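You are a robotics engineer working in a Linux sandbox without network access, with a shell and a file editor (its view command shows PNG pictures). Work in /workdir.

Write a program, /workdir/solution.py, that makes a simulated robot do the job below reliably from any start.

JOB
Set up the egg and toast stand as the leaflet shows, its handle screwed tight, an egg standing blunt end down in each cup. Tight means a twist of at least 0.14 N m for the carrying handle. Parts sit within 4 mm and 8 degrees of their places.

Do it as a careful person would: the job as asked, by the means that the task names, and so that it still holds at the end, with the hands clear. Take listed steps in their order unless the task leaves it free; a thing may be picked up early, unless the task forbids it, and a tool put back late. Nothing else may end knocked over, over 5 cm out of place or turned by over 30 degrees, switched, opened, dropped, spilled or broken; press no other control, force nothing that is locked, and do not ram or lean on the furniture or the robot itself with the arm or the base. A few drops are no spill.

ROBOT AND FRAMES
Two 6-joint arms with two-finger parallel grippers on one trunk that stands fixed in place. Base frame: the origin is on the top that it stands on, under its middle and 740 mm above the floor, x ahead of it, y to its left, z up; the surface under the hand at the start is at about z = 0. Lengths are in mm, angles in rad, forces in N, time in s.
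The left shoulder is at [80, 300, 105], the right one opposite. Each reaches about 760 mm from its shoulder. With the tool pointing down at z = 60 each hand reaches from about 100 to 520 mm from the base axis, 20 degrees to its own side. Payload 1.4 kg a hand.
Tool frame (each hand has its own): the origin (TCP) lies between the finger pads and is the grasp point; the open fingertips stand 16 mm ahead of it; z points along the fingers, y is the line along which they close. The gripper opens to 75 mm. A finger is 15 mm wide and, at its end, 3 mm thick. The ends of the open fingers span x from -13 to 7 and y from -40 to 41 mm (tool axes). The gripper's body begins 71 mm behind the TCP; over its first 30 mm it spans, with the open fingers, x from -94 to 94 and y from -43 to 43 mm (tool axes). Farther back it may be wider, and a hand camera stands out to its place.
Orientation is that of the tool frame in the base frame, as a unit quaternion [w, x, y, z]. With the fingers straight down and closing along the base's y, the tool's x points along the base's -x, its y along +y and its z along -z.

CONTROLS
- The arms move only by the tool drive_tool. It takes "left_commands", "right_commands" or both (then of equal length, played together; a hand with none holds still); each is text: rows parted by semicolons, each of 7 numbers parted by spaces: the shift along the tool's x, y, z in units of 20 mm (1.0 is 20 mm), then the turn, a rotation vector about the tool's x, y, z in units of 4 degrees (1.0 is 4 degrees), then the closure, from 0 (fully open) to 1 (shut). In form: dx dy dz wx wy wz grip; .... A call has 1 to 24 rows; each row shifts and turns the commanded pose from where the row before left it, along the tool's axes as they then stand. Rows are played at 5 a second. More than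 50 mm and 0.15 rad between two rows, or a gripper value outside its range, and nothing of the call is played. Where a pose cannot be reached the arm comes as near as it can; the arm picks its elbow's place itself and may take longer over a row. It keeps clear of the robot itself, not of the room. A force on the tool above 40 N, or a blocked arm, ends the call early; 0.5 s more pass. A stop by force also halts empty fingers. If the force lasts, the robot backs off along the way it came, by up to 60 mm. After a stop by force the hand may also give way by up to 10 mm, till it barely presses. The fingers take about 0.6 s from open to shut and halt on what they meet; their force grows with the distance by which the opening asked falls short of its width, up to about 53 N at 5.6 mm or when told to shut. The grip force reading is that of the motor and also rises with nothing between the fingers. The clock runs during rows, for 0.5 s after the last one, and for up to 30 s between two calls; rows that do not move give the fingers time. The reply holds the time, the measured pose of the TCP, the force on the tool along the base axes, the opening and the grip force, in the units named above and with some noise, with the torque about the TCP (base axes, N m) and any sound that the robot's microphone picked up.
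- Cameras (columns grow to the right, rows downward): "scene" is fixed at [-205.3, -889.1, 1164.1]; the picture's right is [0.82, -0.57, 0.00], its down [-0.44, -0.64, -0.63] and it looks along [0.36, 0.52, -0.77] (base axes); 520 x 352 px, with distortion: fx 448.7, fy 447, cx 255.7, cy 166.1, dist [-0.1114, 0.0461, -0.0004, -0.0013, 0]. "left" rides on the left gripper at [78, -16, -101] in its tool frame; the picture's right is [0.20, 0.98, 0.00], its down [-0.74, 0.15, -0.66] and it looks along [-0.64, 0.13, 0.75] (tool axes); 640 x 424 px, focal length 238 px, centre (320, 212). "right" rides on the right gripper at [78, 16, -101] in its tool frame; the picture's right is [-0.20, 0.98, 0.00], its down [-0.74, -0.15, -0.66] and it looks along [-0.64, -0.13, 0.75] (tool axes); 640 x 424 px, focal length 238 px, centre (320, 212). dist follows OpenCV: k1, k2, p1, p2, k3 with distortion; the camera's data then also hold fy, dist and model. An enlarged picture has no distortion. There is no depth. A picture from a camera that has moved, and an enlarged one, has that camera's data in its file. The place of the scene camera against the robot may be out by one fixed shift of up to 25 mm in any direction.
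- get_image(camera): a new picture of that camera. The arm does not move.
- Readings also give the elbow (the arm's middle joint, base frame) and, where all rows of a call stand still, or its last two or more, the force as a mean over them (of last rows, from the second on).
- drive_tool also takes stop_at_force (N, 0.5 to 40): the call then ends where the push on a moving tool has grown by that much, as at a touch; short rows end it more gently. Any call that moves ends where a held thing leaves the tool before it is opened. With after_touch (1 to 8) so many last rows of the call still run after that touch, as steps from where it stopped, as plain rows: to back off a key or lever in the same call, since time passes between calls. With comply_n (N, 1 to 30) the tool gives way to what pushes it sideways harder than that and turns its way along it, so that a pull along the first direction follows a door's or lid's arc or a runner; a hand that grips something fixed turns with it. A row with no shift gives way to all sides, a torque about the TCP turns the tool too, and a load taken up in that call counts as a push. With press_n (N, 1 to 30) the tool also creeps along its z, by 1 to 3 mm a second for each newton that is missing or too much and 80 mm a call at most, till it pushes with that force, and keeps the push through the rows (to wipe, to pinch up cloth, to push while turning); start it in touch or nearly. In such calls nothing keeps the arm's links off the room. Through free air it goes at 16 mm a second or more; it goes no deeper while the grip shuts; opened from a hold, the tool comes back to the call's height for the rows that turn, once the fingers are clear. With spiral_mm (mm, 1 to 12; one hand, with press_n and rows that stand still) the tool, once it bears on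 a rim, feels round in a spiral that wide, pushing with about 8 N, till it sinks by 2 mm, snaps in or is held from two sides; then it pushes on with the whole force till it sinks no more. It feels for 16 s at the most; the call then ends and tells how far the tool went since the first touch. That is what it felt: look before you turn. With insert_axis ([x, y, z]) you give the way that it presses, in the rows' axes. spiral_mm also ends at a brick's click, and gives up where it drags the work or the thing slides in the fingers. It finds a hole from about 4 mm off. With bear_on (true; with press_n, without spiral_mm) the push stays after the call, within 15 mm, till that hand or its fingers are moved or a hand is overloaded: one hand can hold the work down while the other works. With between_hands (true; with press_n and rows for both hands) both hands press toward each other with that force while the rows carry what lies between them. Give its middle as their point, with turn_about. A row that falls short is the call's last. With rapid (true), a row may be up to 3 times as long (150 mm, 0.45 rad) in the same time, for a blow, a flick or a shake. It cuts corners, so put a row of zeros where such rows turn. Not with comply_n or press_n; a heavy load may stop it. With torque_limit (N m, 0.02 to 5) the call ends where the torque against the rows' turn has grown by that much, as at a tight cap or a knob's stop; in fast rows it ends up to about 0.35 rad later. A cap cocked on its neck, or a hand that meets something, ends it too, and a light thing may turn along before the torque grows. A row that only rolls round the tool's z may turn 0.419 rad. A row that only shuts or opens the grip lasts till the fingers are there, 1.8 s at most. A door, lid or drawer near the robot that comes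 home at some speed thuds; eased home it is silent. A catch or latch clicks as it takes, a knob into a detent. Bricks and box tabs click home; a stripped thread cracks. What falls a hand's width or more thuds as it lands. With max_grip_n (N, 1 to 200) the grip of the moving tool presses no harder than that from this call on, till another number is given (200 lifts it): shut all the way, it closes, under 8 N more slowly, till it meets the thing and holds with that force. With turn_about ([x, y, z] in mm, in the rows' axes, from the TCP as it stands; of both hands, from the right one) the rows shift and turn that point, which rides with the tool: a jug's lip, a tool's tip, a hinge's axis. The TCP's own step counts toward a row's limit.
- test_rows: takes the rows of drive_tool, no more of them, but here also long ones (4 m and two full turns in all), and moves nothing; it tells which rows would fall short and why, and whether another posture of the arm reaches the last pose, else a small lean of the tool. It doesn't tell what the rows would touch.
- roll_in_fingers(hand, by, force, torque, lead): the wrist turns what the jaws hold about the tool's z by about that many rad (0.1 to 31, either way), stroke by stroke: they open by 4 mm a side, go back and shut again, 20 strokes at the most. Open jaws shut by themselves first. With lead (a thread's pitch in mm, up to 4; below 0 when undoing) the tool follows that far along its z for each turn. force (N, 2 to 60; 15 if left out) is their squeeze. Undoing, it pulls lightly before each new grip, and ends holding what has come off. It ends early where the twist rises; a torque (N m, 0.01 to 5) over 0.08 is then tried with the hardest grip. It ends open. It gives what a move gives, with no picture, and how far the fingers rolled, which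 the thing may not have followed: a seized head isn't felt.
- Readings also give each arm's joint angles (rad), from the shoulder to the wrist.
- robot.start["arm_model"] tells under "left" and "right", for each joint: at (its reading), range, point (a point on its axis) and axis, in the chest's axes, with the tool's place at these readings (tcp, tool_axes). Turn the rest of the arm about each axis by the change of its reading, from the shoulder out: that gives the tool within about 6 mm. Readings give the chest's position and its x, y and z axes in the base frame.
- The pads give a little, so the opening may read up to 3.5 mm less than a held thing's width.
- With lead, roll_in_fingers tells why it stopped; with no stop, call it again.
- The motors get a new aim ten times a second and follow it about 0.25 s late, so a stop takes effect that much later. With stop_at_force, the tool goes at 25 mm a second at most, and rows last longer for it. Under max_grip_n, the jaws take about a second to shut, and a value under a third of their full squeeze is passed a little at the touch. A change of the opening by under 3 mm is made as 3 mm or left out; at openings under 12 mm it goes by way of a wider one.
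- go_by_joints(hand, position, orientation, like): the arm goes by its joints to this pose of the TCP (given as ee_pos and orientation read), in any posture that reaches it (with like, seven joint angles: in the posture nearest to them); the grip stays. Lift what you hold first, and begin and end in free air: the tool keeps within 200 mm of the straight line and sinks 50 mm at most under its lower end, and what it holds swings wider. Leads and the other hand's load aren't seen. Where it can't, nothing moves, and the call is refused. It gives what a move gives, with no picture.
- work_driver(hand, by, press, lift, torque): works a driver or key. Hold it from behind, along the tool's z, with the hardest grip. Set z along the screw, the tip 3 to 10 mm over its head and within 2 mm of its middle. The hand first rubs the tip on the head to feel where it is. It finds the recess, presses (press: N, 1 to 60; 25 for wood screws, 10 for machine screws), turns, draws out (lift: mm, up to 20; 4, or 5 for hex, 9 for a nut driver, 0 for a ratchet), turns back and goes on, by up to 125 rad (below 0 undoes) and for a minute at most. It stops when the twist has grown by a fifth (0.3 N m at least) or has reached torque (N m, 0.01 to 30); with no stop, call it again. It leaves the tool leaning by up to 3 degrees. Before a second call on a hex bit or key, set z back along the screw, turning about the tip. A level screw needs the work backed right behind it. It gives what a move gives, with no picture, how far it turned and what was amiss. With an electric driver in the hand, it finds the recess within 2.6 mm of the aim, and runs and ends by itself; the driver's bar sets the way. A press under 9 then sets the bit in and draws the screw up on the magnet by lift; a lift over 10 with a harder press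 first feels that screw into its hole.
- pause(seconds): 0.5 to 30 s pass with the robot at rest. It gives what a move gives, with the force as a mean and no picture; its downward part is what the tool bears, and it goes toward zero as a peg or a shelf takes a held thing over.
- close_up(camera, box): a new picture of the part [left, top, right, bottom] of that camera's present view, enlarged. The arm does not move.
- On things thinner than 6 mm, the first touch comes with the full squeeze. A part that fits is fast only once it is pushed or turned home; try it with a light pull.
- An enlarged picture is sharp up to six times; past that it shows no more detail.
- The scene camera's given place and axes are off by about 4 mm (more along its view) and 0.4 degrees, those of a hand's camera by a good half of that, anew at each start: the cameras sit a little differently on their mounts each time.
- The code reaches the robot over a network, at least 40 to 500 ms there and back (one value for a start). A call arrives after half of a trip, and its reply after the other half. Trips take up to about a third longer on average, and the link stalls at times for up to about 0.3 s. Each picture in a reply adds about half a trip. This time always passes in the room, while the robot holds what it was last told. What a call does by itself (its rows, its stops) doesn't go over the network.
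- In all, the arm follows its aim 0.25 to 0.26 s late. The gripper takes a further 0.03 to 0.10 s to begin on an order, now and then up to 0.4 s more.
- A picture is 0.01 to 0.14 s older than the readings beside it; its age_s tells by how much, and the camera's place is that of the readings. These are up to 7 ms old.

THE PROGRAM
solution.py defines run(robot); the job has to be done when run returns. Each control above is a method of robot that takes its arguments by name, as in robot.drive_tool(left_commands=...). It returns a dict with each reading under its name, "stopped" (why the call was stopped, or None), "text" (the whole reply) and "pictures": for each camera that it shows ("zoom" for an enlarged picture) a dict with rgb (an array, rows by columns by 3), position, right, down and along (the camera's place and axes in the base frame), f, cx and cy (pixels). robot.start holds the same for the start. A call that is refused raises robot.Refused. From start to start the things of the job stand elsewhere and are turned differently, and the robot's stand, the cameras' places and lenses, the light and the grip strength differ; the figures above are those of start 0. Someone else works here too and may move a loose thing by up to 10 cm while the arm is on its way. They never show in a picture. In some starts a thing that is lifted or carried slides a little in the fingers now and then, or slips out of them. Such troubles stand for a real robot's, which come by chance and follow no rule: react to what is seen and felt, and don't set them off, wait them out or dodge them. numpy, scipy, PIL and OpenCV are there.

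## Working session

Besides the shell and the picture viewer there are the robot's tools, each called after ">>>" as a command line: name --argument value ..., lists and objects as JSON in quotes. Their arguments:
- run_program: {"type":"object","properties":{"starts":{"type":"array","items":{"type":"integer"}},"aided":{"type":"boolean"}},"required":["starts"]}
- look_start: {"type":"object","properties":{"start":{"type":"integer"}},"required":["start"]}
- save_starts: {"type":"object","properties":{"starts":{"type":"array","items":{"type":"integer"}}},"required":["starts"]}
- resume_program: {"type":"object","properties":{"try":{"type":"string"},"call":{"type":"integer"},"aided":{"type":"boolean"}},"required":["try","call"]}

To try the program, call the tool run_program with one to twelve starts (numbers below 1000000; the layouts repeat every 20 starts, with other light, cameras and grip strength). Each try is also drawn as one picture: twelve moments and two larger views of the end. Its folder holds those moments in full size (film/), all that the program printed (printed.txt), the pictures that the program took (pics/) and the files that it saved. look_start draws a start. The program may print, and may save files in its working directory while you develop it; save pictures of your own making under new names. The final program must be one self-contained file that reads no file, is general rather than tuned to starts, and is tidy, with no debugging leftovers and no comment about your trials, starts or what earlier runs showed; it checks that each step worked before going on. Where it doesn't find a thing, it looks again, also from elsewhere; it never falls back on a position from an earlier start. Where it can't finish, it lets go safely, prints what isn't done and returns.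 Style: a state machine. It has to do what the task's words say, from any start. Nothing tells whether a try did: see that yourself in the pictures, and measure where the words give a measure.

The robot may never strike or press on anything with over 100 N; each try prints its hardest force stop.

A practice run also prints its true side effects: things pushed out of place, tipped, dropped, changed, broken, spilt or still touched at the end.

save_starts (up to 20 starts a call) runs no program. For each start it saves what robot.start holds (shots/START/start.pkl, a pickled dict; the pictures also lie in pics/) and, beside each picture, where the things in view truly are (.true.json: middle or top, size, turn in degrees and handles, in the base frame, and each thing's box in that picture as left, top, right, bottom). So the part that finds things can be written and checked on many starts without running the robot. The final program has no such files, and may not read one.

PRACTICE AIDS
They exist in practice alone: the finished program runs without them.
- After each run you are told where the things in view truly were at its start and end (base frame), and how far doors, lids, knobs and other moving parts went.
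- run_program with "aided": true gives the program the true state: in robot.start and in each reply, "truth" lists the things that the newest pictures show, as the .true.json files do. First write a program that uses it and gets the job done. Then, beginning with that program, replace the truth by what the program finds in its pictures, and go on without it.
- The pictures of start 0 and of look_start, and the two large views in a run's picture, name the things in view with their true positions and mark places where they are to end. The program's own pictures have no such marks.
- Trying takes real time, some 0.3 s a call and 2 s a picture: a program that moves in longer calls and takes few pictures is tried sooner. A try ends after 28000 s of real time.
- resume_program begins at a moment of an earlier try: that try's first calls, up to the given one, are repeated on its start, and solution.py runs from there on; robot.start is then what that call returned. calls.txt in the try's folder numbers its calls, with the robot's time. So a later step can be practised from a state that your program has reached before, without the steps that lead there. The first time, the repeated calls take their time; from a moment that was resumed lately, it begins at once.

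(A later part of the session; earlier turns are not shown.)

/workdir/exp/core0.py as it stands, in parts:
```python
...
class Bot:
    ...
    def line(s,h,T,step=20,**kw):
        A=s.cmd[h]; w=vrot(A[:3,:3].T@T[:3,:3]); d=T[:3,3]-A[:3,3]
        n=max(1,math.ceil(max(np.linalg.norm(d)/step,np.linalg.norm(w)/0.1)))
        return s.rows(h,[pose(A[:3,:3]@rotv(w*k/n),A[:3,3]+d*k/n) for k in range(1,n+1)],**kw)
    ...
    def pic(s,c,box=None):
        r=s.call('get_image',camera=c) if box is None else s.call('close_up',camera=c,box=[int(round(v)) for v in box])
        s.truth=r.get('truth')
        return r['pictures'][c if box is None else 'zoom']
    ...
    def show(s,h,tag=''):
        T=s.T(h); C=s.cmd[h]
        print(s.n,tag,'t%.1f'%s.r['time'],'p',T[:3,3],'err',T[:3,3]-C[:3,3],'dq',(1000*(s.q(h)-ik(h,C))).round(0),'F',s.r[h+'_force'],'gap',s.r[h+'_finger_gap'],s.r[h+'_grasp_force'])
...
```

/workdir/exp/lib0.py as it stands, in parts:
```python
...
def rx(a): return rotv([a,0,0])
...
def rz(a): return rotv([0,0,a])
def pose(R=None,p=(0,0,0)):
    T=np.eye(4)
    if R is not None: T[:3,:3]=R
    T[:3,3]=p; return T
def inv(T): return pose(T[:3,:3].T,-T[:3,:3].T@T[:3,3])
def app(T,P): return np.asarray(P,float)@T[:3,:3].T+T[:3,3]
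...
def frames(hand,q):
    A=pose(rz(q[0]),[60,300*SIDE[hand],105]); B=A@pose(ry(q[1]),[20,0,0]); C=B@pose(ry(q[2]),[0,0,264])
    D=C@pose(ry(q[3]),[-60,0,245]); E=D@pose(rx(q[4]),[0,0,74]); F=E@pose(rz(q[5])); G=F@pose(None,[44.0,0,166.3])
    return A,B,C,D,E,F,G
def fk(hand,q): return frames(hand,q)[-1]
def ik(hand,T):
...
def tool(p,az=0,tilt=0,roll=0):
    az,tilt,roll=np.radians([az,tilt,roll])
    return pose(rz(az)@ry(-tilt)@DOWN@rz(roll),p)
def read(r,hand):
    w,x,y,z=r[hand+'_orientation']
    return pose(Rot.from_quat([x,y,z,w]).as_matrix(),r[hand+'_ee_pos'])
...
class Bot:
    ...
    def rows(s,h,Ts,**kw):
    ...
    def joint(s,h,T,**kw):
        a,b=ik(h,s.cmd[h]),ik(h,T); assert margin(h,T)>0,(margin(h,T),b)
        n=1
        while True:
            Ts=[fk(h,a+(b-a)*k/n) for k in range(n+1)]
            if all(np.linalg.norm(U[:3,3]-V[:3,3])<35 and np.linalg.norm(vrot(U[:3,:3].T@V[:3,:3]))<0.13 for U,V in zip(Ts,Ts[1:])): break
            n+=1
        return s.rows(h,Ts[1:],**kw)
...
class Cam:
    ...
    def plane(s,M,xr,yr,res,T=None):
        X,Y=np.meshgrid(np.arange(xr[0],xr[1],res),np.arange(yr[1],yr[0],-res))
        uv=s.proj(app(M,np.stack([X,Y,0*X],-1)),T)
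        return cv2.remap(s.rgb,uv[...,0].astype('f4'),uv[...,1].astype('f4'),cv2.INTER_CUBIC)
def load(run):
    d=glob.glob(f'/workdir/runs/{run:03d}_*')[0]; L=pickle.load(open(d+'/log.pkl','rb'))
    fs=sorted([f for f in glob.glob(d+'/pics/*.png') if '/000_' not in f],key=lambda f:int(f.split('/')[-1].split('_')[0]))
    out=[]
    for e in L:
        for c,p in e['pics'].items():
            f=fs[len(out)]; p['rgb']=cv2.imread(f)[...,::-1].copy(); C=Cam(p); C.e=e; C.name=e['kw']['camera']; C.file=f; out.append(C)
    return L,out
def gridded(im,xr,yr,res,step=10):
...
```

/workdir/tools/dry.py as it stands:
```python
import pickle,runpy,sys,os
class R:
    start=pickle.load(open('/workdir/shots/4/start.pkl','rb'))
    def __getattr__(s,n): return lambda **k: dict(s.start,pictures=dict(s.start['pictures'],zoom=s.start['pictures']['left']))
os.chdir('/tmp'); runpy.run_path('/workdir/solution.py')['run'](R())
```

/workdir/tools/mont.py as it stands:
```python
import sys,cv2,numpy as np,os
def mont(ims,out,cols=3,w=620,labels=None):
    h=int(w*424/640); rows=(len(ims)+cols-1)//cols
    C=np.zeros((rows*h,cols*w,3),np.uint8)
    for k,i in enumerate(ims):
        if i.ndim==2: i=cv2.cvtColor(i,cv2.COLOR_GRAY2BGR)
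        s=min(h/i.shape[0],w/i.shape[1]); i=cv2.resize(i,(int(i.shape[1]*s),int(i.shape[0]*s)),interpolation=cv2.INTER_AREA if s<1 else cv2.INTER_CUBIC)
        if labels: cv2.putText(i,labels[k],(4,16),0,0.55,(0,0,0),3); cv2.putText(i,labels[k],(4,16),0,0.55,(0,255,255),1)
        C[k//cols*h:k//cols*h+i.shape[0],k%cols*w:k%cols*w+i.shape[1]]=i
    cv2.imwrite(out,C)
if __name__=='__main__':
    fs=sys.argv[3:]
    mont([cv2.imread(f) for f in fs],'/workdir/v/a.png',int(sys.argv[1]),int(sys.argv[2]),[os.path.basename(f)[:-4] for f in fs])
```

>>> run_program --starts '[4]' --aided true

```text
start 4: the program ran to its end; ended at 68 s after 51 calls; force stops 0; side effects: none; picture: runs/006_start4/film.png
truly, at the start (base frame, mm): cruet base middle [338.0, -147.0, 17.0], turned 5.0 degrees; toast hoop middle [440.0, 200.0, 47.0], turned -93.0 degrees; egg cup middle [273.0, -397.0, 25.0], turned -90.0 degrees; boiled egg middle [463.0, -400.0, 31.0], turned -90.0 degrees; egg spoon middle [267.0, 204.0, 57.0], turned -93.0 degrees; toast hoop middle [438.0, 155.0, 47.0], turned -93.0 degrees; egg cup middle [273.0, -480.0, 25.0], turned -90.0 degrees; boiled egg middle [385.0, -400.0, 31.0], turned -90.0 degrees; egg spoon middle [264.0, 144.0, 57.0], turned -93.0 degrees; toast hoop middle [436.0, 110.0, 47.0], turned -93.0 degrees; boiled egg middle [463.0, -480.0, 31.0], turned -90.0 degrees; egg spoon middle [261.0, 84.0, 57.0], turned -93.0 degrees; toast hoop middle [433.0, 65.0, 47.0], turned -93.0 degrees; egg cup middle [357.0, -567.0, 25.0], turned -90.0 degrees; boiled egg middle [385.0, -480.0, 31.0], turned -90.0 degrees; egg spoon middle [258.0, 24.0, 57.0], turned -93.0 degrees
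truly, at the end (base frame, mm): cruet base middle [338.0, -147.0, 17.0], turned 5.0 degrees; toast hoop middle [440.0, 200.0, 47.0], turned -93.0 degrees; egg cup middle [273.0, -397.0, 25.0], turned -90.0 degrees; boiled egg middle [463.0, -400.0, 31.0], turned -90.0 degrees; egg spoon middle [267.0, 204.0, 57.0], turned -93.0 degrees; toast hoop middle [438.0, 155.0, 47.0], turned -93.0 degrees; egg cup middle [273.0, -480.0, 25.0], turned -90.0 degrees; boiled egg middle [385.0, -400.0, 31.0], turned -90.0 degrees; egg spoon middle [264.0, 144.0, 57.0], turned -93.0 degrees; toast hoop middle [436.0, 110.0, 47.0], turned -93.0 degrees; egg cup middle [133.0, -463.0, 21.0], turned 153.0 degrees; boiled egg middle [463.0, -480.0, 31.0], turned -90.0 degrees; egg spoon middle [261.0, 84.0, 57.0], turned -93.0 degrees; toast hoop middle [433.0, 65.0, 47.0], turned -93.0 degrees; egg cup middle [357.0, -567.0, 25.0], turned -90.0 degrees; boiled egg middle [385.0, -480.0, 31.0], turned -90.0 degrees
```

```bash
cd /workdir; rm -f v/a.png; python3 - <<'EOF'
import sys; sys.path.insert(0,'exp')
from lib0 import *
L,Cs=load(6)
ims=[]
for k in (0,3,6,9):
    C=Cs[k]; T=read(C.e['state'],'right')
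    T=pose(None,[-11,1,-1])@fk('right',ik('right',T)+np.array([-2.5,-4.4,.7,-45,-3.8,-5.5])/1000); T[:3,3]+=[0,8.7,0]
    ax=np.argmin(abs(T[:3,:2].T@(T[:3,3]-C.T[:3,3])))
    R=np.zeros((3,3)); R[ax,0]=1; R[2,1]=1; R[:,2]=np.cross(R[:,0],R[:,1])
    if ax==0 and k<6: continue
    ims.append(gridded(C.plane(T@pose(R),(-120,120),(-220,40),0.4),(-120,120),(-220,40),0.4))
cv2.imwrite('v/a.png',(255*(np.hstack(ims)/255)**0.7).astype('u1'))
EOF
```

```text
(no output)
```

View /workdir/v/a.png

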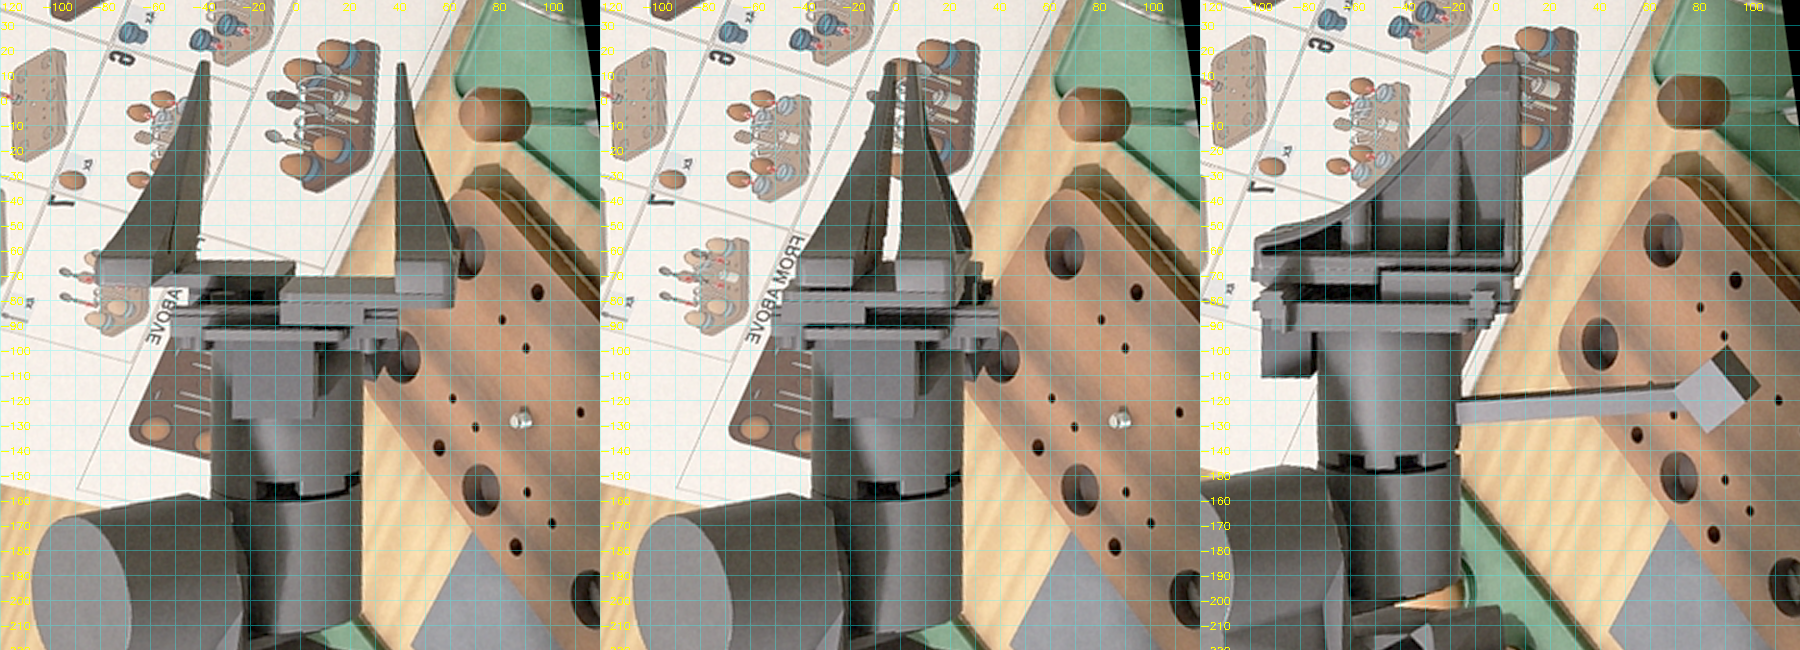

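```bash
cd /workdir
rm -f v/a.png; python3 - <<'EOF'
import sys; sys.path.insert(0,'exp')
from lib0 import *
L,Cs=load(6)
names={}
for e in L:
    for t in (e['truth'] or []): names[t['name']]=t
print(names)
ims=[]
for k,P,w in ((12,[431,10],40),(13,[438,155],40),(14,[261,84],25),(15,[273,-397],35),(16,[463,-480],35),(17,[481,-552],30)):
    C=Cs[k]; C.T[1,3]-=8.7; d=np.array(P)-C.T[:2,3]; a=np.arctan2(d[1],d[0])-np.pi/2
    if k==13: a=np.radians(-3)
    ims.append(gridded(C.plane(pose(rz(a)@rx(np.pi/2),[*P,0]),(-w,w),(-20,150),0.22),(-w,w),(-20,150),0.22))
cv2.imwrite('v/a.png',(255*(np.hstack(ims)/255)**0.8).astype('u1'))
EOF
```

```text
{'cruet base': {'name': 'cruet base', 'centre': [338.0, -147.0, 17.0], 'size': [246.0, 152.0, 34.0], 'yaw': 5.0, 'tilt': 0, 'foot_top_z': [0.0, 34.0]}, 'toast hoop': {'name': 'toast hoop', 'centre': [433.0, 65.0, 47.0], 'size': [5.0, 66.0, 85.0], 'yaw': -93.0, 'tilt': 0, 'foot_top_z': [4.0, 89.0]}, 'egg cup': {'name': 'egg cup', 'centre': [357.0, -567.0, 25.0], 'size': [45.0, 45.0, 42.0], 'yaw': -90.0, 'tilt': 0, 'foot_top_z': [4.0, 46.0]}, 'boiled egg': {'name': 'boiled egg', 'centre': [385.0, -480.0, 31.0], 'size': [42.0, 42.0, 54.0], 'yaw': -90.0, 'tilt': 0, 'foot_top_z': [4.0, 59.0]}, 'egg spoon': {'name': 'egg spoon', 'centre': [261.0, 84.0, 57.0], 'size': [24.0, 9.0, 105.0], 'yaw': -93.0, 'tilt': 0, 'foot_top_z': [4.0, 109.0]}}
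```

View /workdir/v/a.png

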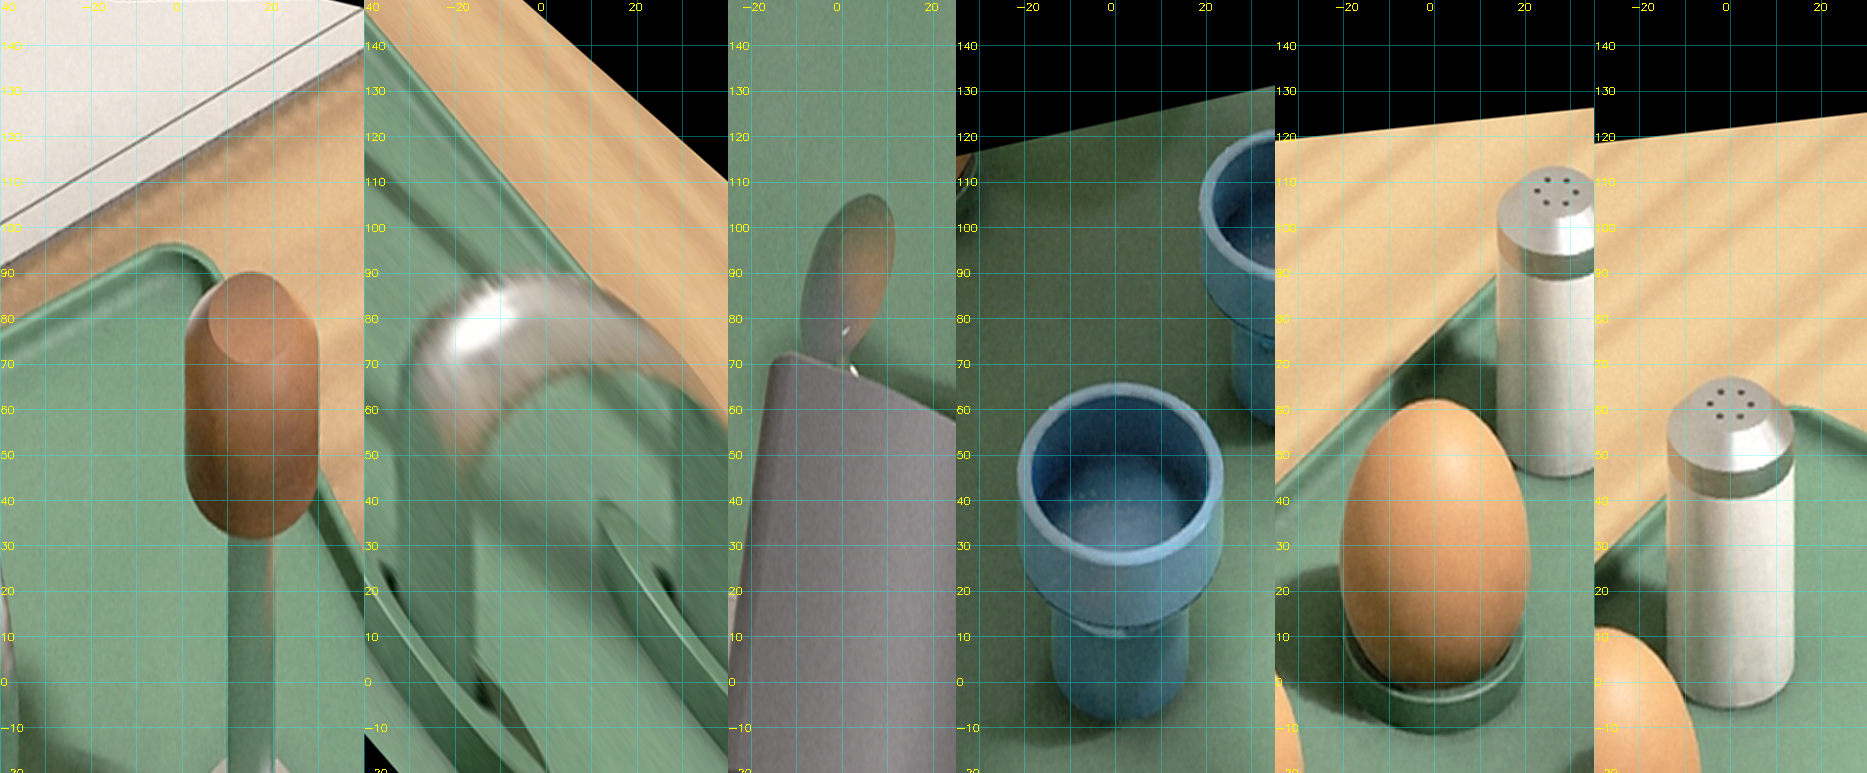

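```bash
cd /workdir; rm -f v/a.png; F=($(ls runs/006*/pics/*_left.png | tail -9)); python3 tools/mont.py 3 620 ${F[0]} ${F[1]} ${F[2]} ${F[3]} ${F[4]} ${F[8]}
```

```text
(no output)
```

View /workdir/v/a.png

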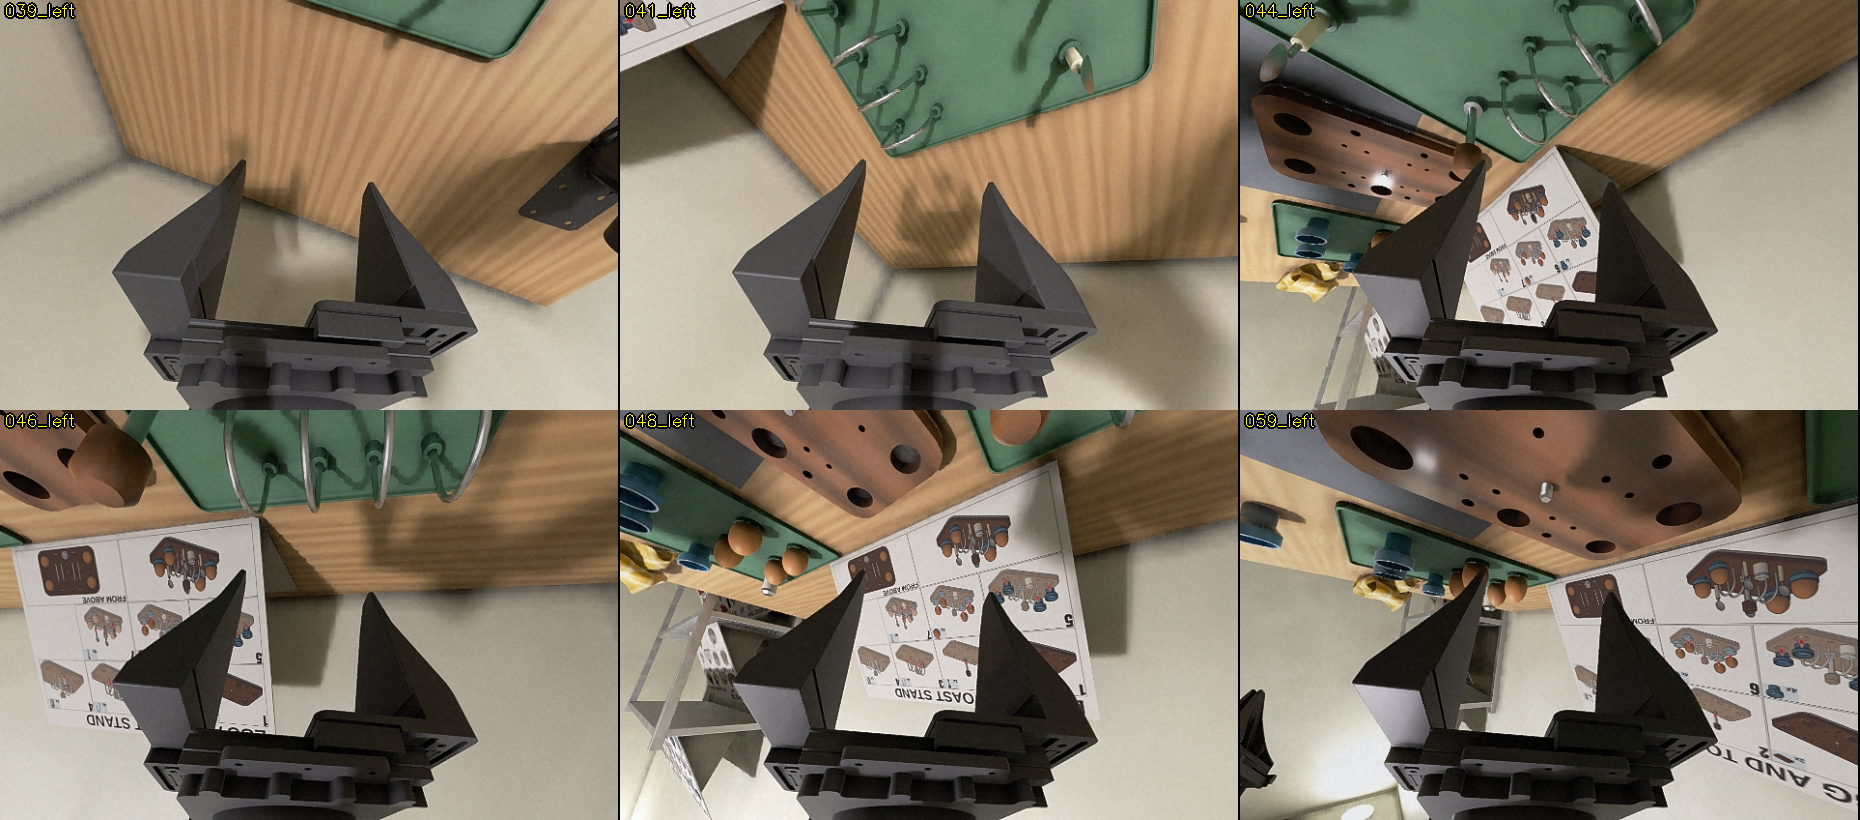

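```bash
cd /workdir; rm -f v/a.png; python3 - <<'EOF'
import sys; sys.path.insert(0,'exp')
from lib0 import *
L,Cs=load(6)
def cj(f):
    p=json.load(open(f+'.json')); p['rgb']=cv2.imread(f+'.png')[...,::-1].copy(); C=Cam(p); C.T[1,3]-=8.7; return C
A=cj('runs/002_start4/pics/007_zoom'); S=cj('runs/002_start4/pics/008_zoom'); C=Cs[18]; C.T[1,3]-=8.7
M=pose(rz(np.radians(-2.9)),[436.75,132.5,14])
xr,yr=(-230,70),(-170,130)
im=C.plane(M,xr,yr,0.4)
for K in (S,A):
    i2=K.plane(M,xr,yr,0.4); m=cv2.erode((i2.sum(2)>0).astype('u1'),np.ones((5,5)))>0; im[m]=i2[m]
a=gridded(im,xr,yr,0.4)
def hit(C,u,v,z):
    d=C.T[:3,:3]@[(u-C.c[0])/C.f[0],(v-C.c[1])/C.f[0],1]; return C.T[:3,3]+d*(z-C.T[2,3])/d[2]
k=520/620
P=hit(A,458*k,(1241-1040)*k,14); print('handle',P,app(inv(M),P))
ims=[a]
for K,P,w in ((A,P[:2],30),(S,[261,84],25),(A,[403.2,66.5],25),(A,[433.3,65],25)):
    d=np.array(P)-K.T[:2,3]; an=np.arctan2(d[1],d[0])-np.pi/2
    ims.append(gridded(K.plane(pose(rz(an)@rx(np.pi/2),[*P,0]),(-w,w),(-15,135),0.2),(-w,w),(-15,135),0.2))
cv2.imwrite('v/a.png',np.hstack(ims))
Z=cj('runs/002_start4/pics/001_zoom')
a=hit(Z,241*k,415*k,0); b=hit(Z,527*k,233*k,0); print('leaflet bottom',a,b,'back',hit(Z,139*k,328*k,0))
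for z in (180,200,220,240): print(z,hit(Z,96*k,136*k,z))
EOF
```

```text
handle [392.41  15.92  14.  ] [ -38.38 -118.67    0.  ]
leaflet bottom [529.65  23.36   0.  ] [ 528.68 -401.46    0.  ] back [715.1   27.57   0.  ]
180 [806.03 -27.06 180.  ]
200 [775.91 -15.02 200.  ]
220 [745.8   -2.98 220.  ]
240 [715.68   9.07 240.  ]
```

View /workdir/v/a.png

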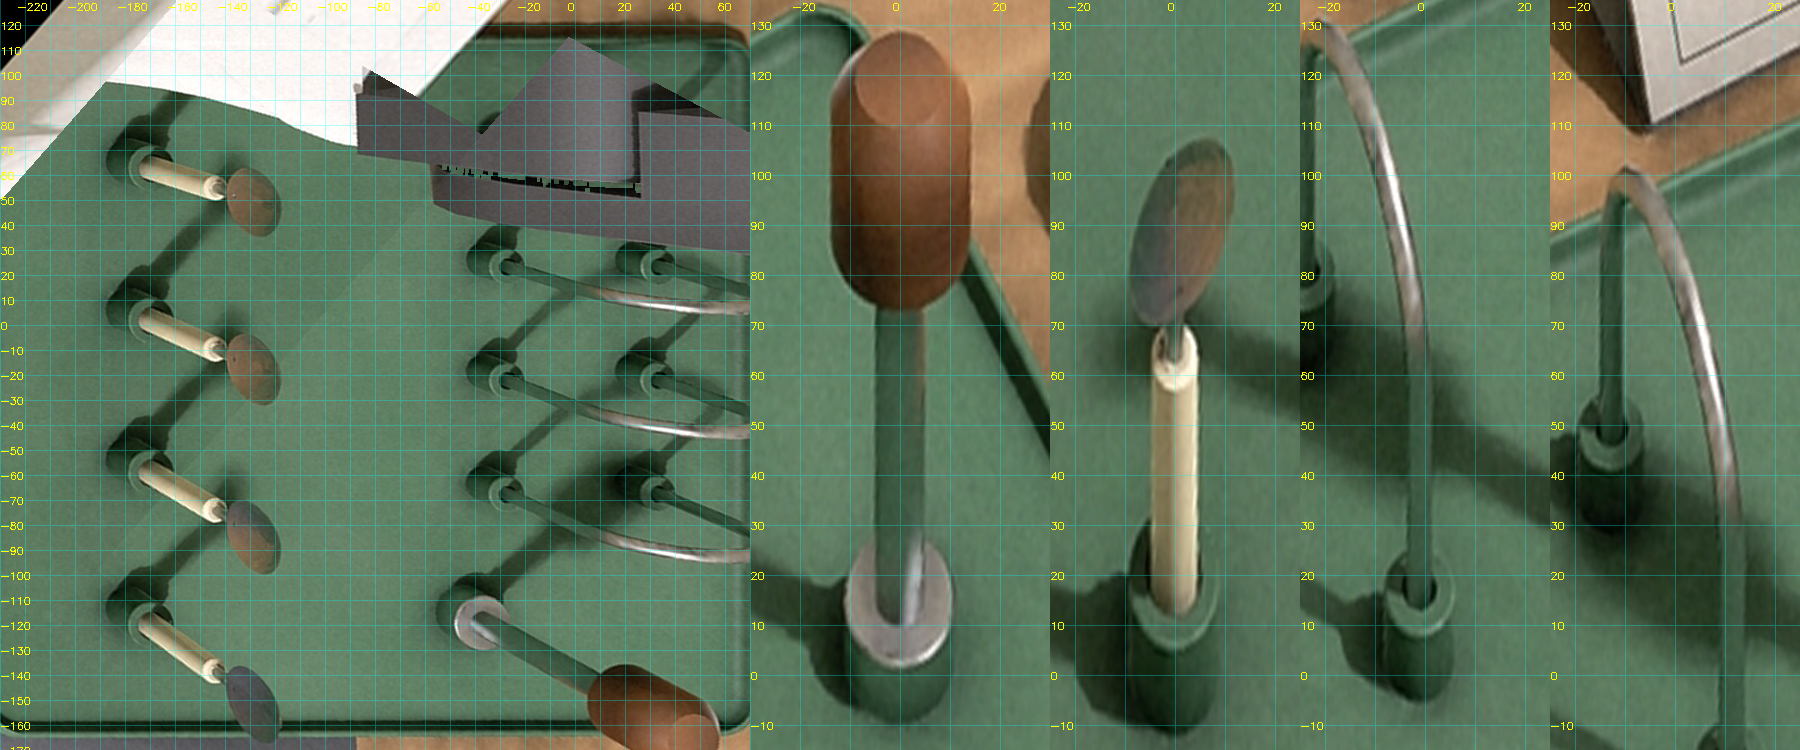

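```bash
cd /workdir
python3 - <<'EOF'
import sys; sys.path.insert(0,'exp')
from lib0 import *
L,Cs=load(3)
X=[];Y=[]
for e in L:
    if e['name']!='drive_tool': continue
    s=e['state']; T=read(s,'right'); q=ik('right',T); F=frames('right',q)
    ax=[F[0][:3,2],F[1][:3,1],F[2][:3,1],F[3][:3,1],F[4][:3,0],F[5][:3,2]]
    Y.append([a@(np.cross((T[:3,3]-f[:3,3])/1000,s['right_force'])+s['right_torque']) for a,f in zip(ax,F)]); X.append(q-ik('right',e['cmd']['right']))
X=np.array(X);Y=np.array(Y)
for j in range(6): p=np.polyfit(X[:,j],Y[:,j],1); print(j,p,np.std(Y[:,j]-np.polyval(p,X[:,j])).round(3),np.percentile(X[:,j]*1000,[5,95]))
EOF
cat > exp/e3.py <<'EOF'
def main(b):
    out=open('out.txt','w')
    b.joint('right',tool([290,-400,170],-20,10))
    b.joint('left',tool([400,250,220],-20,30))
    for h,T in (('right',tool([330,-150,120],30,15)),('left',tool([420,780,160],53,46))):
        if h=='left': T=tool([330,-230,130],-63,46); b.joint('right',tool([200,-550,200],-60,30)); b.joint(h,tool([320,-200,220],-63,46))
        b.joint(h,T); q=ik(h,T); tip=app(inv(T),T[:3,3]-[0,0,80])
        def rep(tag): 
            U=b.T(h); print(h,tag,(app(U,tip)-app(T,tip)).round(1),(1000*(ik(h,U)-q)).round(1),file=out)
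        for k in range(4):
            s=np.array([1,-1,-1,1,1,1])*0.04
            b.rows(h,[fk(h,q+s*a) for a in (1,1,0.6,0.3,0.1,0)]); rep('same')
        b.rows(h,[T]); rep('wait')
        for k in range(3):
            b.rows(h,[fk(h,q+s*a) for a in (1,1,0.7,0.5,0.4,0.3,0.2,0.15,0.1,0.05,0)]); rep('slow')
        rng=np.random.default_rng(1)
        for k in range(4):
            b.rows(h,[fk(h,q+rng.normal(size=6)*0.02)]*2+[fk(h,q+np.array([.6,1,-1,1,1,1])*a*(-1)**i) for i,a in enumerate(np.linspace(0.03,0.006,12))]+[T]); rep('dither')
        for k in range(3):
            b.rows(h,[fk(h,q+rng.normal(size=6)*0.02)]*2+[fk(h,q+np.array([.6,1,-1,1,1,1])*a*(-1)**i) for i,a in enumerate(np.linspace(0.022,0.012,8))]+[T]); rep('dither2')
        for k in range(6):
            U=T.copy(); U[0,3]+=0.5*k; p=ik(h,U)
            b.rows(h,[fk(h,p+np.array([.6,1,-1,1,1,1])*a*(-1)**i) for i,a in enumerate(np.linspace(0.024,0.010,8))]+[U]); rep('step%.1f'%(k/2))
EOF
cat exp/core0.py exp/e3.py > solution.py; python3 tools/dry.py
```

```text
0 [22.58  0.  ] 0.213 [-7.12  6.12]
1 [-11.99   0.08] 0.233 [-12.71  14.09]
2 [76.24 -0.13] 0.409 [-11.15  12.76]
3 [-5.82 -0.09] 0.523 [-10.01  14.28]
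4 [-0.19 -0.02] 0.121 [-13.96  11.74]
5 [ 5.74 -0.01] 0.059 [-9.7   9.61]
```

>>> run_program --starts '[4]' --aided true

```text
start 4: the program ran to its end; ended at 128 s after 48 calls; force stops 0; side effects: none; picture: runs/007_start4/film.png
truly, at the start (base frame, mm): cruet base middle [338.0, -147.0, 17.0], turned 5.0 degrees; toast hoop middle [440.0, 200.0, 47.0], turned -93.0 degrees; egg cup middle [273.0, -397.0, 25.0], turned -90.0 degrees; boiled egg middle [463.0, -400.0, 31.0], turned -90.0 degrees; egg spoon middle [267.0, 204.0, 57.0], turned -93.0 degrees; toast hoop middle [438.0, 155.0, 47.0], turned -93.0 degrees; egg cup middle [273.0, -480.0, 25.0], turned -90.0 degrees; boiled egg middle [385.0, -400.0, 31.0], turned -90.0 degrees; egg spoon middle [264.0, 144.0, 57.0], turned -93.0 degrees; toast hoop middle [436.0, 110.0, 47.0], turned -93.0 degrees; boiled egg middle [463.0, -480.0, 31.0], turned -90.0 degrees; egg spoon middle [261.0, 84.0, 57.0], turned -93.0 degrees; toast hoop middle [433.0, 65.0, 47.0], turned -93.0 degrees; egg cup middle [357.0, -567.0, 25.0], turned -90.0 degrees; boiled egg middle [385.0, -480.0, 31.0], turned -90.0 degrees; egg spoon middle [258.0, 24.0, 57.0], turned -93.0 degrees
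truly, at the end (base frame, mm): cruet base middle [338.0, -147.0, 17.0], turned 5.0 degrees; toast hoop middle [440.0, 200.0, 47.0], turned -93.0 degrees; egg cup middle [273.0, -397.0, 25.0], turned -90.0 degrees; egg spoon middle [267.0, 204.0, 57.0], turned -93.0 degrees; toast hoop middle [438.0, 155.0, 47.0], turned -93.0 degrees; egg cup middle [273.0, -480.0, 25.0], turned -90.0 degrees; boiled egg middle [385.0, -400.0, 31.0], turned -90.0 degrees; egg spoon middle [264.0, 144.0, 57.0], turned -93.0 degrees; toast hoop middle [436.0, 110.0, 47.0], turned -93.0 degrees; boiled egg middle [463.0, -480.0, 31.0], turned -90.0 degrees; toast hoop middle [433.0, 65.0, 47.0], turned -93.0 degrees; egg cup middle [357.0, -567.0, 25.0], turned -90.0 degrees; boiled egg middle [385.0, -480.0, 31.0], turned -90.0 degrees; salt pot middle [481.0, -552.0, 33.0], turned 34.0 degrees; carrying handle middle [393.0, 15.0, 61.0], turned -93.0 degrees; green tray middle [365.0, -485.0, 6.0], turned -90.0 degrees
```

```bash
cd /workdir; cat runs/007*/out.txt
```

```text
right same [ 1.  -0.   4.9] [  7.4 -13.7  -3.8   3.9  13.2   6.4]
right same [0.2 0.1 3.8] [  3.5 -12.8  -0.5   2.1   5.4   3.6]
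right same [0.6 0.6 4.1] [  6.7  -4.7 -10.7   9.    9.1   6.3]
right same [0.4 0.  5.9] [  7.3  -8.3 -13.9  14.4  11.7   6.6]
right wait [ 0.4 -0.1  5.9] [  7.   -8.5 -13.7  14.4  11.6   6.3]
right slow [1.3 0.  4.3] [  6.5 -10.1  -5.3   3.7  12.7   7.5]
right slow [ 1.  -0.6  5.3] [  1.8 -11.2  -8.2   8.7   6.9   1.7]
right slow [0.8 0.  4.5] [  2.9  -6.1 -10.8   9.9   6.5   4.8]
right dither [ 0.4  0.1 -0.4] [-1.7  6.2 -5.3  3.1 -1.7 -0.1]
right dither [-0.9 -0.  -0.9] [1.8 2.6 0.5 1.4 0.9 1.1]
right dither [ 0.6  0.  -1. ] [ 0.1  5.1 -1.7 -0.8  0.9 -0.7]
right dither [-0.   1.  -1.4] [ 1.9  6.8 -2.1 -0.8 -1.   1.4]
right dither2 [ 0.7  1.2 -0.3] [-0.3  9.  -8.7  3.3 -3.7 -2.4]
right dither2 [ 1.6  2.1 -0.2] [ 2.   6.4 -5.9 -2.8 -1.5  1.6]
right dither2 [ 1.7  1.4 -1. ] [ 2.9  6.6 -3.  -5.   2.9  3.8]
right step0.0 [ 0.4  1.2 -1. ] [ 1.8  8.5 -5.4  0.9 -1.   1.4]
right step0.5 [0.5 0.9 0. ] [-0.8  7.8 -8.6  4.4 -3.9 -2.9]
right step1.0 [ 0.6  0.8 -0.5] [ 0.4  8.4 -7.3  2.9 -1.4 -0. ]
right step1.5 [ 3.   1.1 -0.6] [ -2.5  14.5 -13.4   0.9  -1.4  -1. ]
right step2.0 [ 2.7  1.5 -0.5] [ -2.1  13.7 -12.9   0.8  -3.5  -2.3]
right step2.5 [ 2.8  0.1 -0.5] [ -3.8  15.  -14.4   3.9  -0.3  -2.4]
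left same [-0.1  0.4  7.5] [  2.5 -15.4   2.8   1.8   9.7   6.6]
left same [ 0.9 -0.2  7.7] [  2.1 -13.8   0.7  -0.3   5.2   6.2]
left same [ 0.8 -1.7  9.7] [  1.7 -11.5  -9.    3.1   6.4   3.4]
left same [0.2 0.9 4.7] [  3.2 -14.1   9.9  -3.4   9.1   6.3]
left wait [0.2 0.9 4.7] [  3.2 -14.1   9.9  -3.4   9.1   6.3]
left slow [0.7 0.2 8.9] [  3.5 -14.6  -3.1   4.9   8.8   6.1]
left slow [0.3 1.5 6.1] [  2.8 -16.9   9.5  -1.    4.5   3. ]
left slow [1.5 1.2 9. ] [  7.  -16.5  -0.6   5.1  15.6  11.5]
left dither [-0.6  1.  -6.3] [ -0.9  -0.6  22.5 -15.6  -0.7   3. ]
left dither [-0.4  0.6 -4.9] [-0.8  3.4 10.3 -7.4 -2.3 -1. ]
left dither [-0.1  2.4 -4.8] [ 1.1  0.2 13.6 -4.3 -2.  -0.4]
left dither [-0.1  0.2 -1.3] [ 0.5  2.3 -0.3  0.8  0.8 -1. ]
left dither2 [ 0.7 -0.1  1.6] [ 0.  -1.9 -1.1 -0.2 -1.6  1.8]
left dither2 [0.4 0.1 0.4] [-0.   3.7 -8.9  7.  -2.8 -1.9]
left dither2 [ 0.7 -0.9 -0.1] [-0.7  0.5  1.4 -5.4 -3.9 -2.8]
left step0.0 [ 0.6  0.5 -2.2] [ 2.5  4.8 -1.9  1.4  3.2 -0.1]
left step0.5 [ 0.2  0.6 -4.6] [-0.5  7.3  1.5 -1.4 -4.8 -2.7]
left step1.0 [ 1.1 -1.9 -0.7] [  1.7   9.1 -11.8   0.6   4.7   0.8]
left step1.5 [ 2.   0.2 -3.4] [ 3.3  7.4 -1.1 -3.   0.6 -0. ]
left step2.0 [ 3.1  0.2 -3. ] [ 4.8  7.9 -2.6 -3.5  0.7  1.4]
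left step2.5 [ 1.5  0.8 -5.5] [ 3.2 10.4 -0.6 -1.5  2.2  2.9]
```

```bash
cd /workdir
cat > exp/cal4.py <<'EOF'
CAL={'right':(np.array([-11.1,1.2,-1.2]),np.array([-2.5,-4.4,.7,-45,-3.8,-5.5])/1000),'left':(np.zeros(3),np.zeros(6))}
def tocmd(h,T): return fk(h,ik(h,pose(None,-CAL[h][0])@T)-CAL[h][1])
def totrue(h,T): return pose(None,CAL[h][0])@fk(h,ik(h,T)+CAL[h][1])
def up(T,z): return pose(None,[0,0,z])@T
def settle(b,h,T):
    T=tocmd(h,T); b.line(h,T,step=10); q=ik(h,T)
    b.rows(h,[fk(h,q+np.array([.6,1,-1,1,1,1])*a*(-1)**i) for i,a in enumerate(np.linspace(0.022,0.010,6))]+[T])
def grasp(p,az,tilt,ydir):
    z=tool(p,az,tilt)[:3,2]; y=np.array(ydir,float); y-=z*(y@z); y/=np.linalg.norm(y)
    return pose(np.array([np.cross(y,z),y,z]).T,p)
def zoomat(b,c,P,half):
    X={'right':pose(np.array([[-0.2031,-0.7389,-0.6425],[0.9792,-0.1539,-0.1325],[0,-0.656,0.7547]]),[78,16,-101]),'left':pose(np.array([[0.2031,-0.7389,-0.6425],[0.9792,0.1539,0.1325],[0,-0.656,0.7547]]),[78,-16,-101])}[c]
    d=app(inv(totrue(c,b.T(c))@X),P); u,v=d[:2]/d[2]*237.5+[320,212]; k=237.5*half/d[2]
    return b.pic(c,[max(0,u-k),max(0,v-k),min(640,u+k),min(424,v+k)])
EOF
cat > exp/e4.py <<'EOF'
def main(b):
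    h='right'
    b.joint(h,tool([290,-400,190],-20,15))
    b.joint('left',tool([400,250,250],-20,40))
    b.joint('left',tool([300,-10,260],-60,55))
    b.joint('left',tool([330,150,280],-40,55))
    z=tool([0,0,0],45,30)[:3,2]
    jobs=[('cup',tool([273,-397,44],-25,10),0.1,20,20),('egg',tool([385,-400,36],-17,10),0.1,8,10),('salt',tool([481,-552,52],-30,20),0.3,20,20),
      ('handle',tool([392.6,15.3,110],44,20),0.3,200,50),('spoon',grasp([258.2,24.2,96],90,20,[-1,0,0]),0.7,200,40),('hoop',grasp(np.array([433.3,65,86.5])-4*z,45,30,np.cross(z,[-1,0,0])),0.7,200,40)]
    for name,G,g,f,mid in jobs:
        b.grip[h]=g; b.joint(h,tocmd(h,up(G,25))@pose(None,[0,0,-45])); b.line(h,tocmd(h,up(G,25))); settle(b,h,G); b.pic(h)
        b.grip[h]=1; b.rows(h,[b.cmd[h]]*3,max_grip_n=f); b.show(h,name)
        b.line(h,tocmd(h,up(G,25)),step=5); b.line(h,tocmd(h,up(G,25))@pose(None,[0,0,-60]),step=10)
        a=np.arctan2(G[1,2],G[0,2]); S=pose(rz(np.radians(30)-a)@G[:3,:3],[330,-150,180])
        b.joint(h,tocmd(h,S)); b.show(h); zoomat(b,h,S[:3,3]-[0,0,mid],60)
        b.joint('left',tool([235,-50,200],-50,50)); zoomat(b,'left',S[:3,3]-[0,0,mid],75); 
        if mid>30: zoomat(b,'left',S[:3,3]-[0,0,90],35)
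        b.joint('left',tool([330,150,280],-40,55))
        b.joint(h,tocmd(h,up(G,25))@pose(None,[0,0,-60])); b.line(h,tocmd(h,up(G,25))); settle(b,h,up(G,19)); b.line(h,tocmd(h,up(G,-4)),step=3); b.show(h)
        b.grip[h]=g; b.rows(h,[b.cmd[h]]*2); b.line(h,tocmd(h,up(G,25))); b.line(h,tocmd(h,up(G,25))@pose(None,[0,0,-60]))
        b.joint(h,tool([300,-250,200],10,20))
EOF
cat exp/core0.py exp/cal4.py exp/e4.py > solution.py; python3 tools/dry.py | tail -1
```

```text
79  t0.0 p [ 281.6 -453.   123.9] err [ -50.1  -297.27  -54.64] dq [-1012.    86.   132.    83.     6.  -487.] F [0.2, 1.1, -0.3] gap 75.0 0.1Traceback (most recent call last):
  File "/workdir/tools/dry.py", line 5, in <module>
    os.chdir('/tmp'); runpy.run_path('/workdir/solution.py')['run'](R())
                      ~~~~~~~~~~~~~~~~~~~~~~~~~~~~~~~~~~~~~~~~~~~~~^^^^^
  File "/workdir/solution.py", line 94, in run
    try: main(b)
         ~~~~^^^
  File "/workdir/solution.py", line 128, in main
    b.joint(h,tocmd(h,up(G,25))@pose(None,[0,0,-60])); b.line(h,tocmd(h,up(G,25))); settle(b,h,up(G,19)); b.line(h,tocmd(h,up(G,-4)),step=3); b.show(h)
    ~~~~~~~^^^^^^^^^^^^^^^^^^^^^^^^^^^^^^^^^^^^^^^^^^
  File "/workdir/solution.py", line 73, in joint
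    a,b=ik(h,s.cmd[h]),ik(h,T); assert margin(h,T)>0,(margin(h,T),b)
                                       ^^^^^^^^^^^^^
AssertionError: (np.float64(-0.014101903366191326), array([ 0.74,  0.7 ,  0.6 ,  1.55, -0.01, -0.02]))
```

```bash
cd /workdir; sed -i 's/,45,30/,45,35/g; s/,44,20/,44,23/' exp/e4.py; cat exp/core0.py exp/cal4.py exp/e4.py > solution.py; python3 tools/dry.py | tail -1 | cut -c1-50
```

```text
135  t0.0 p [ 281.6 -453.   123.9] err [-153.26 -5
```

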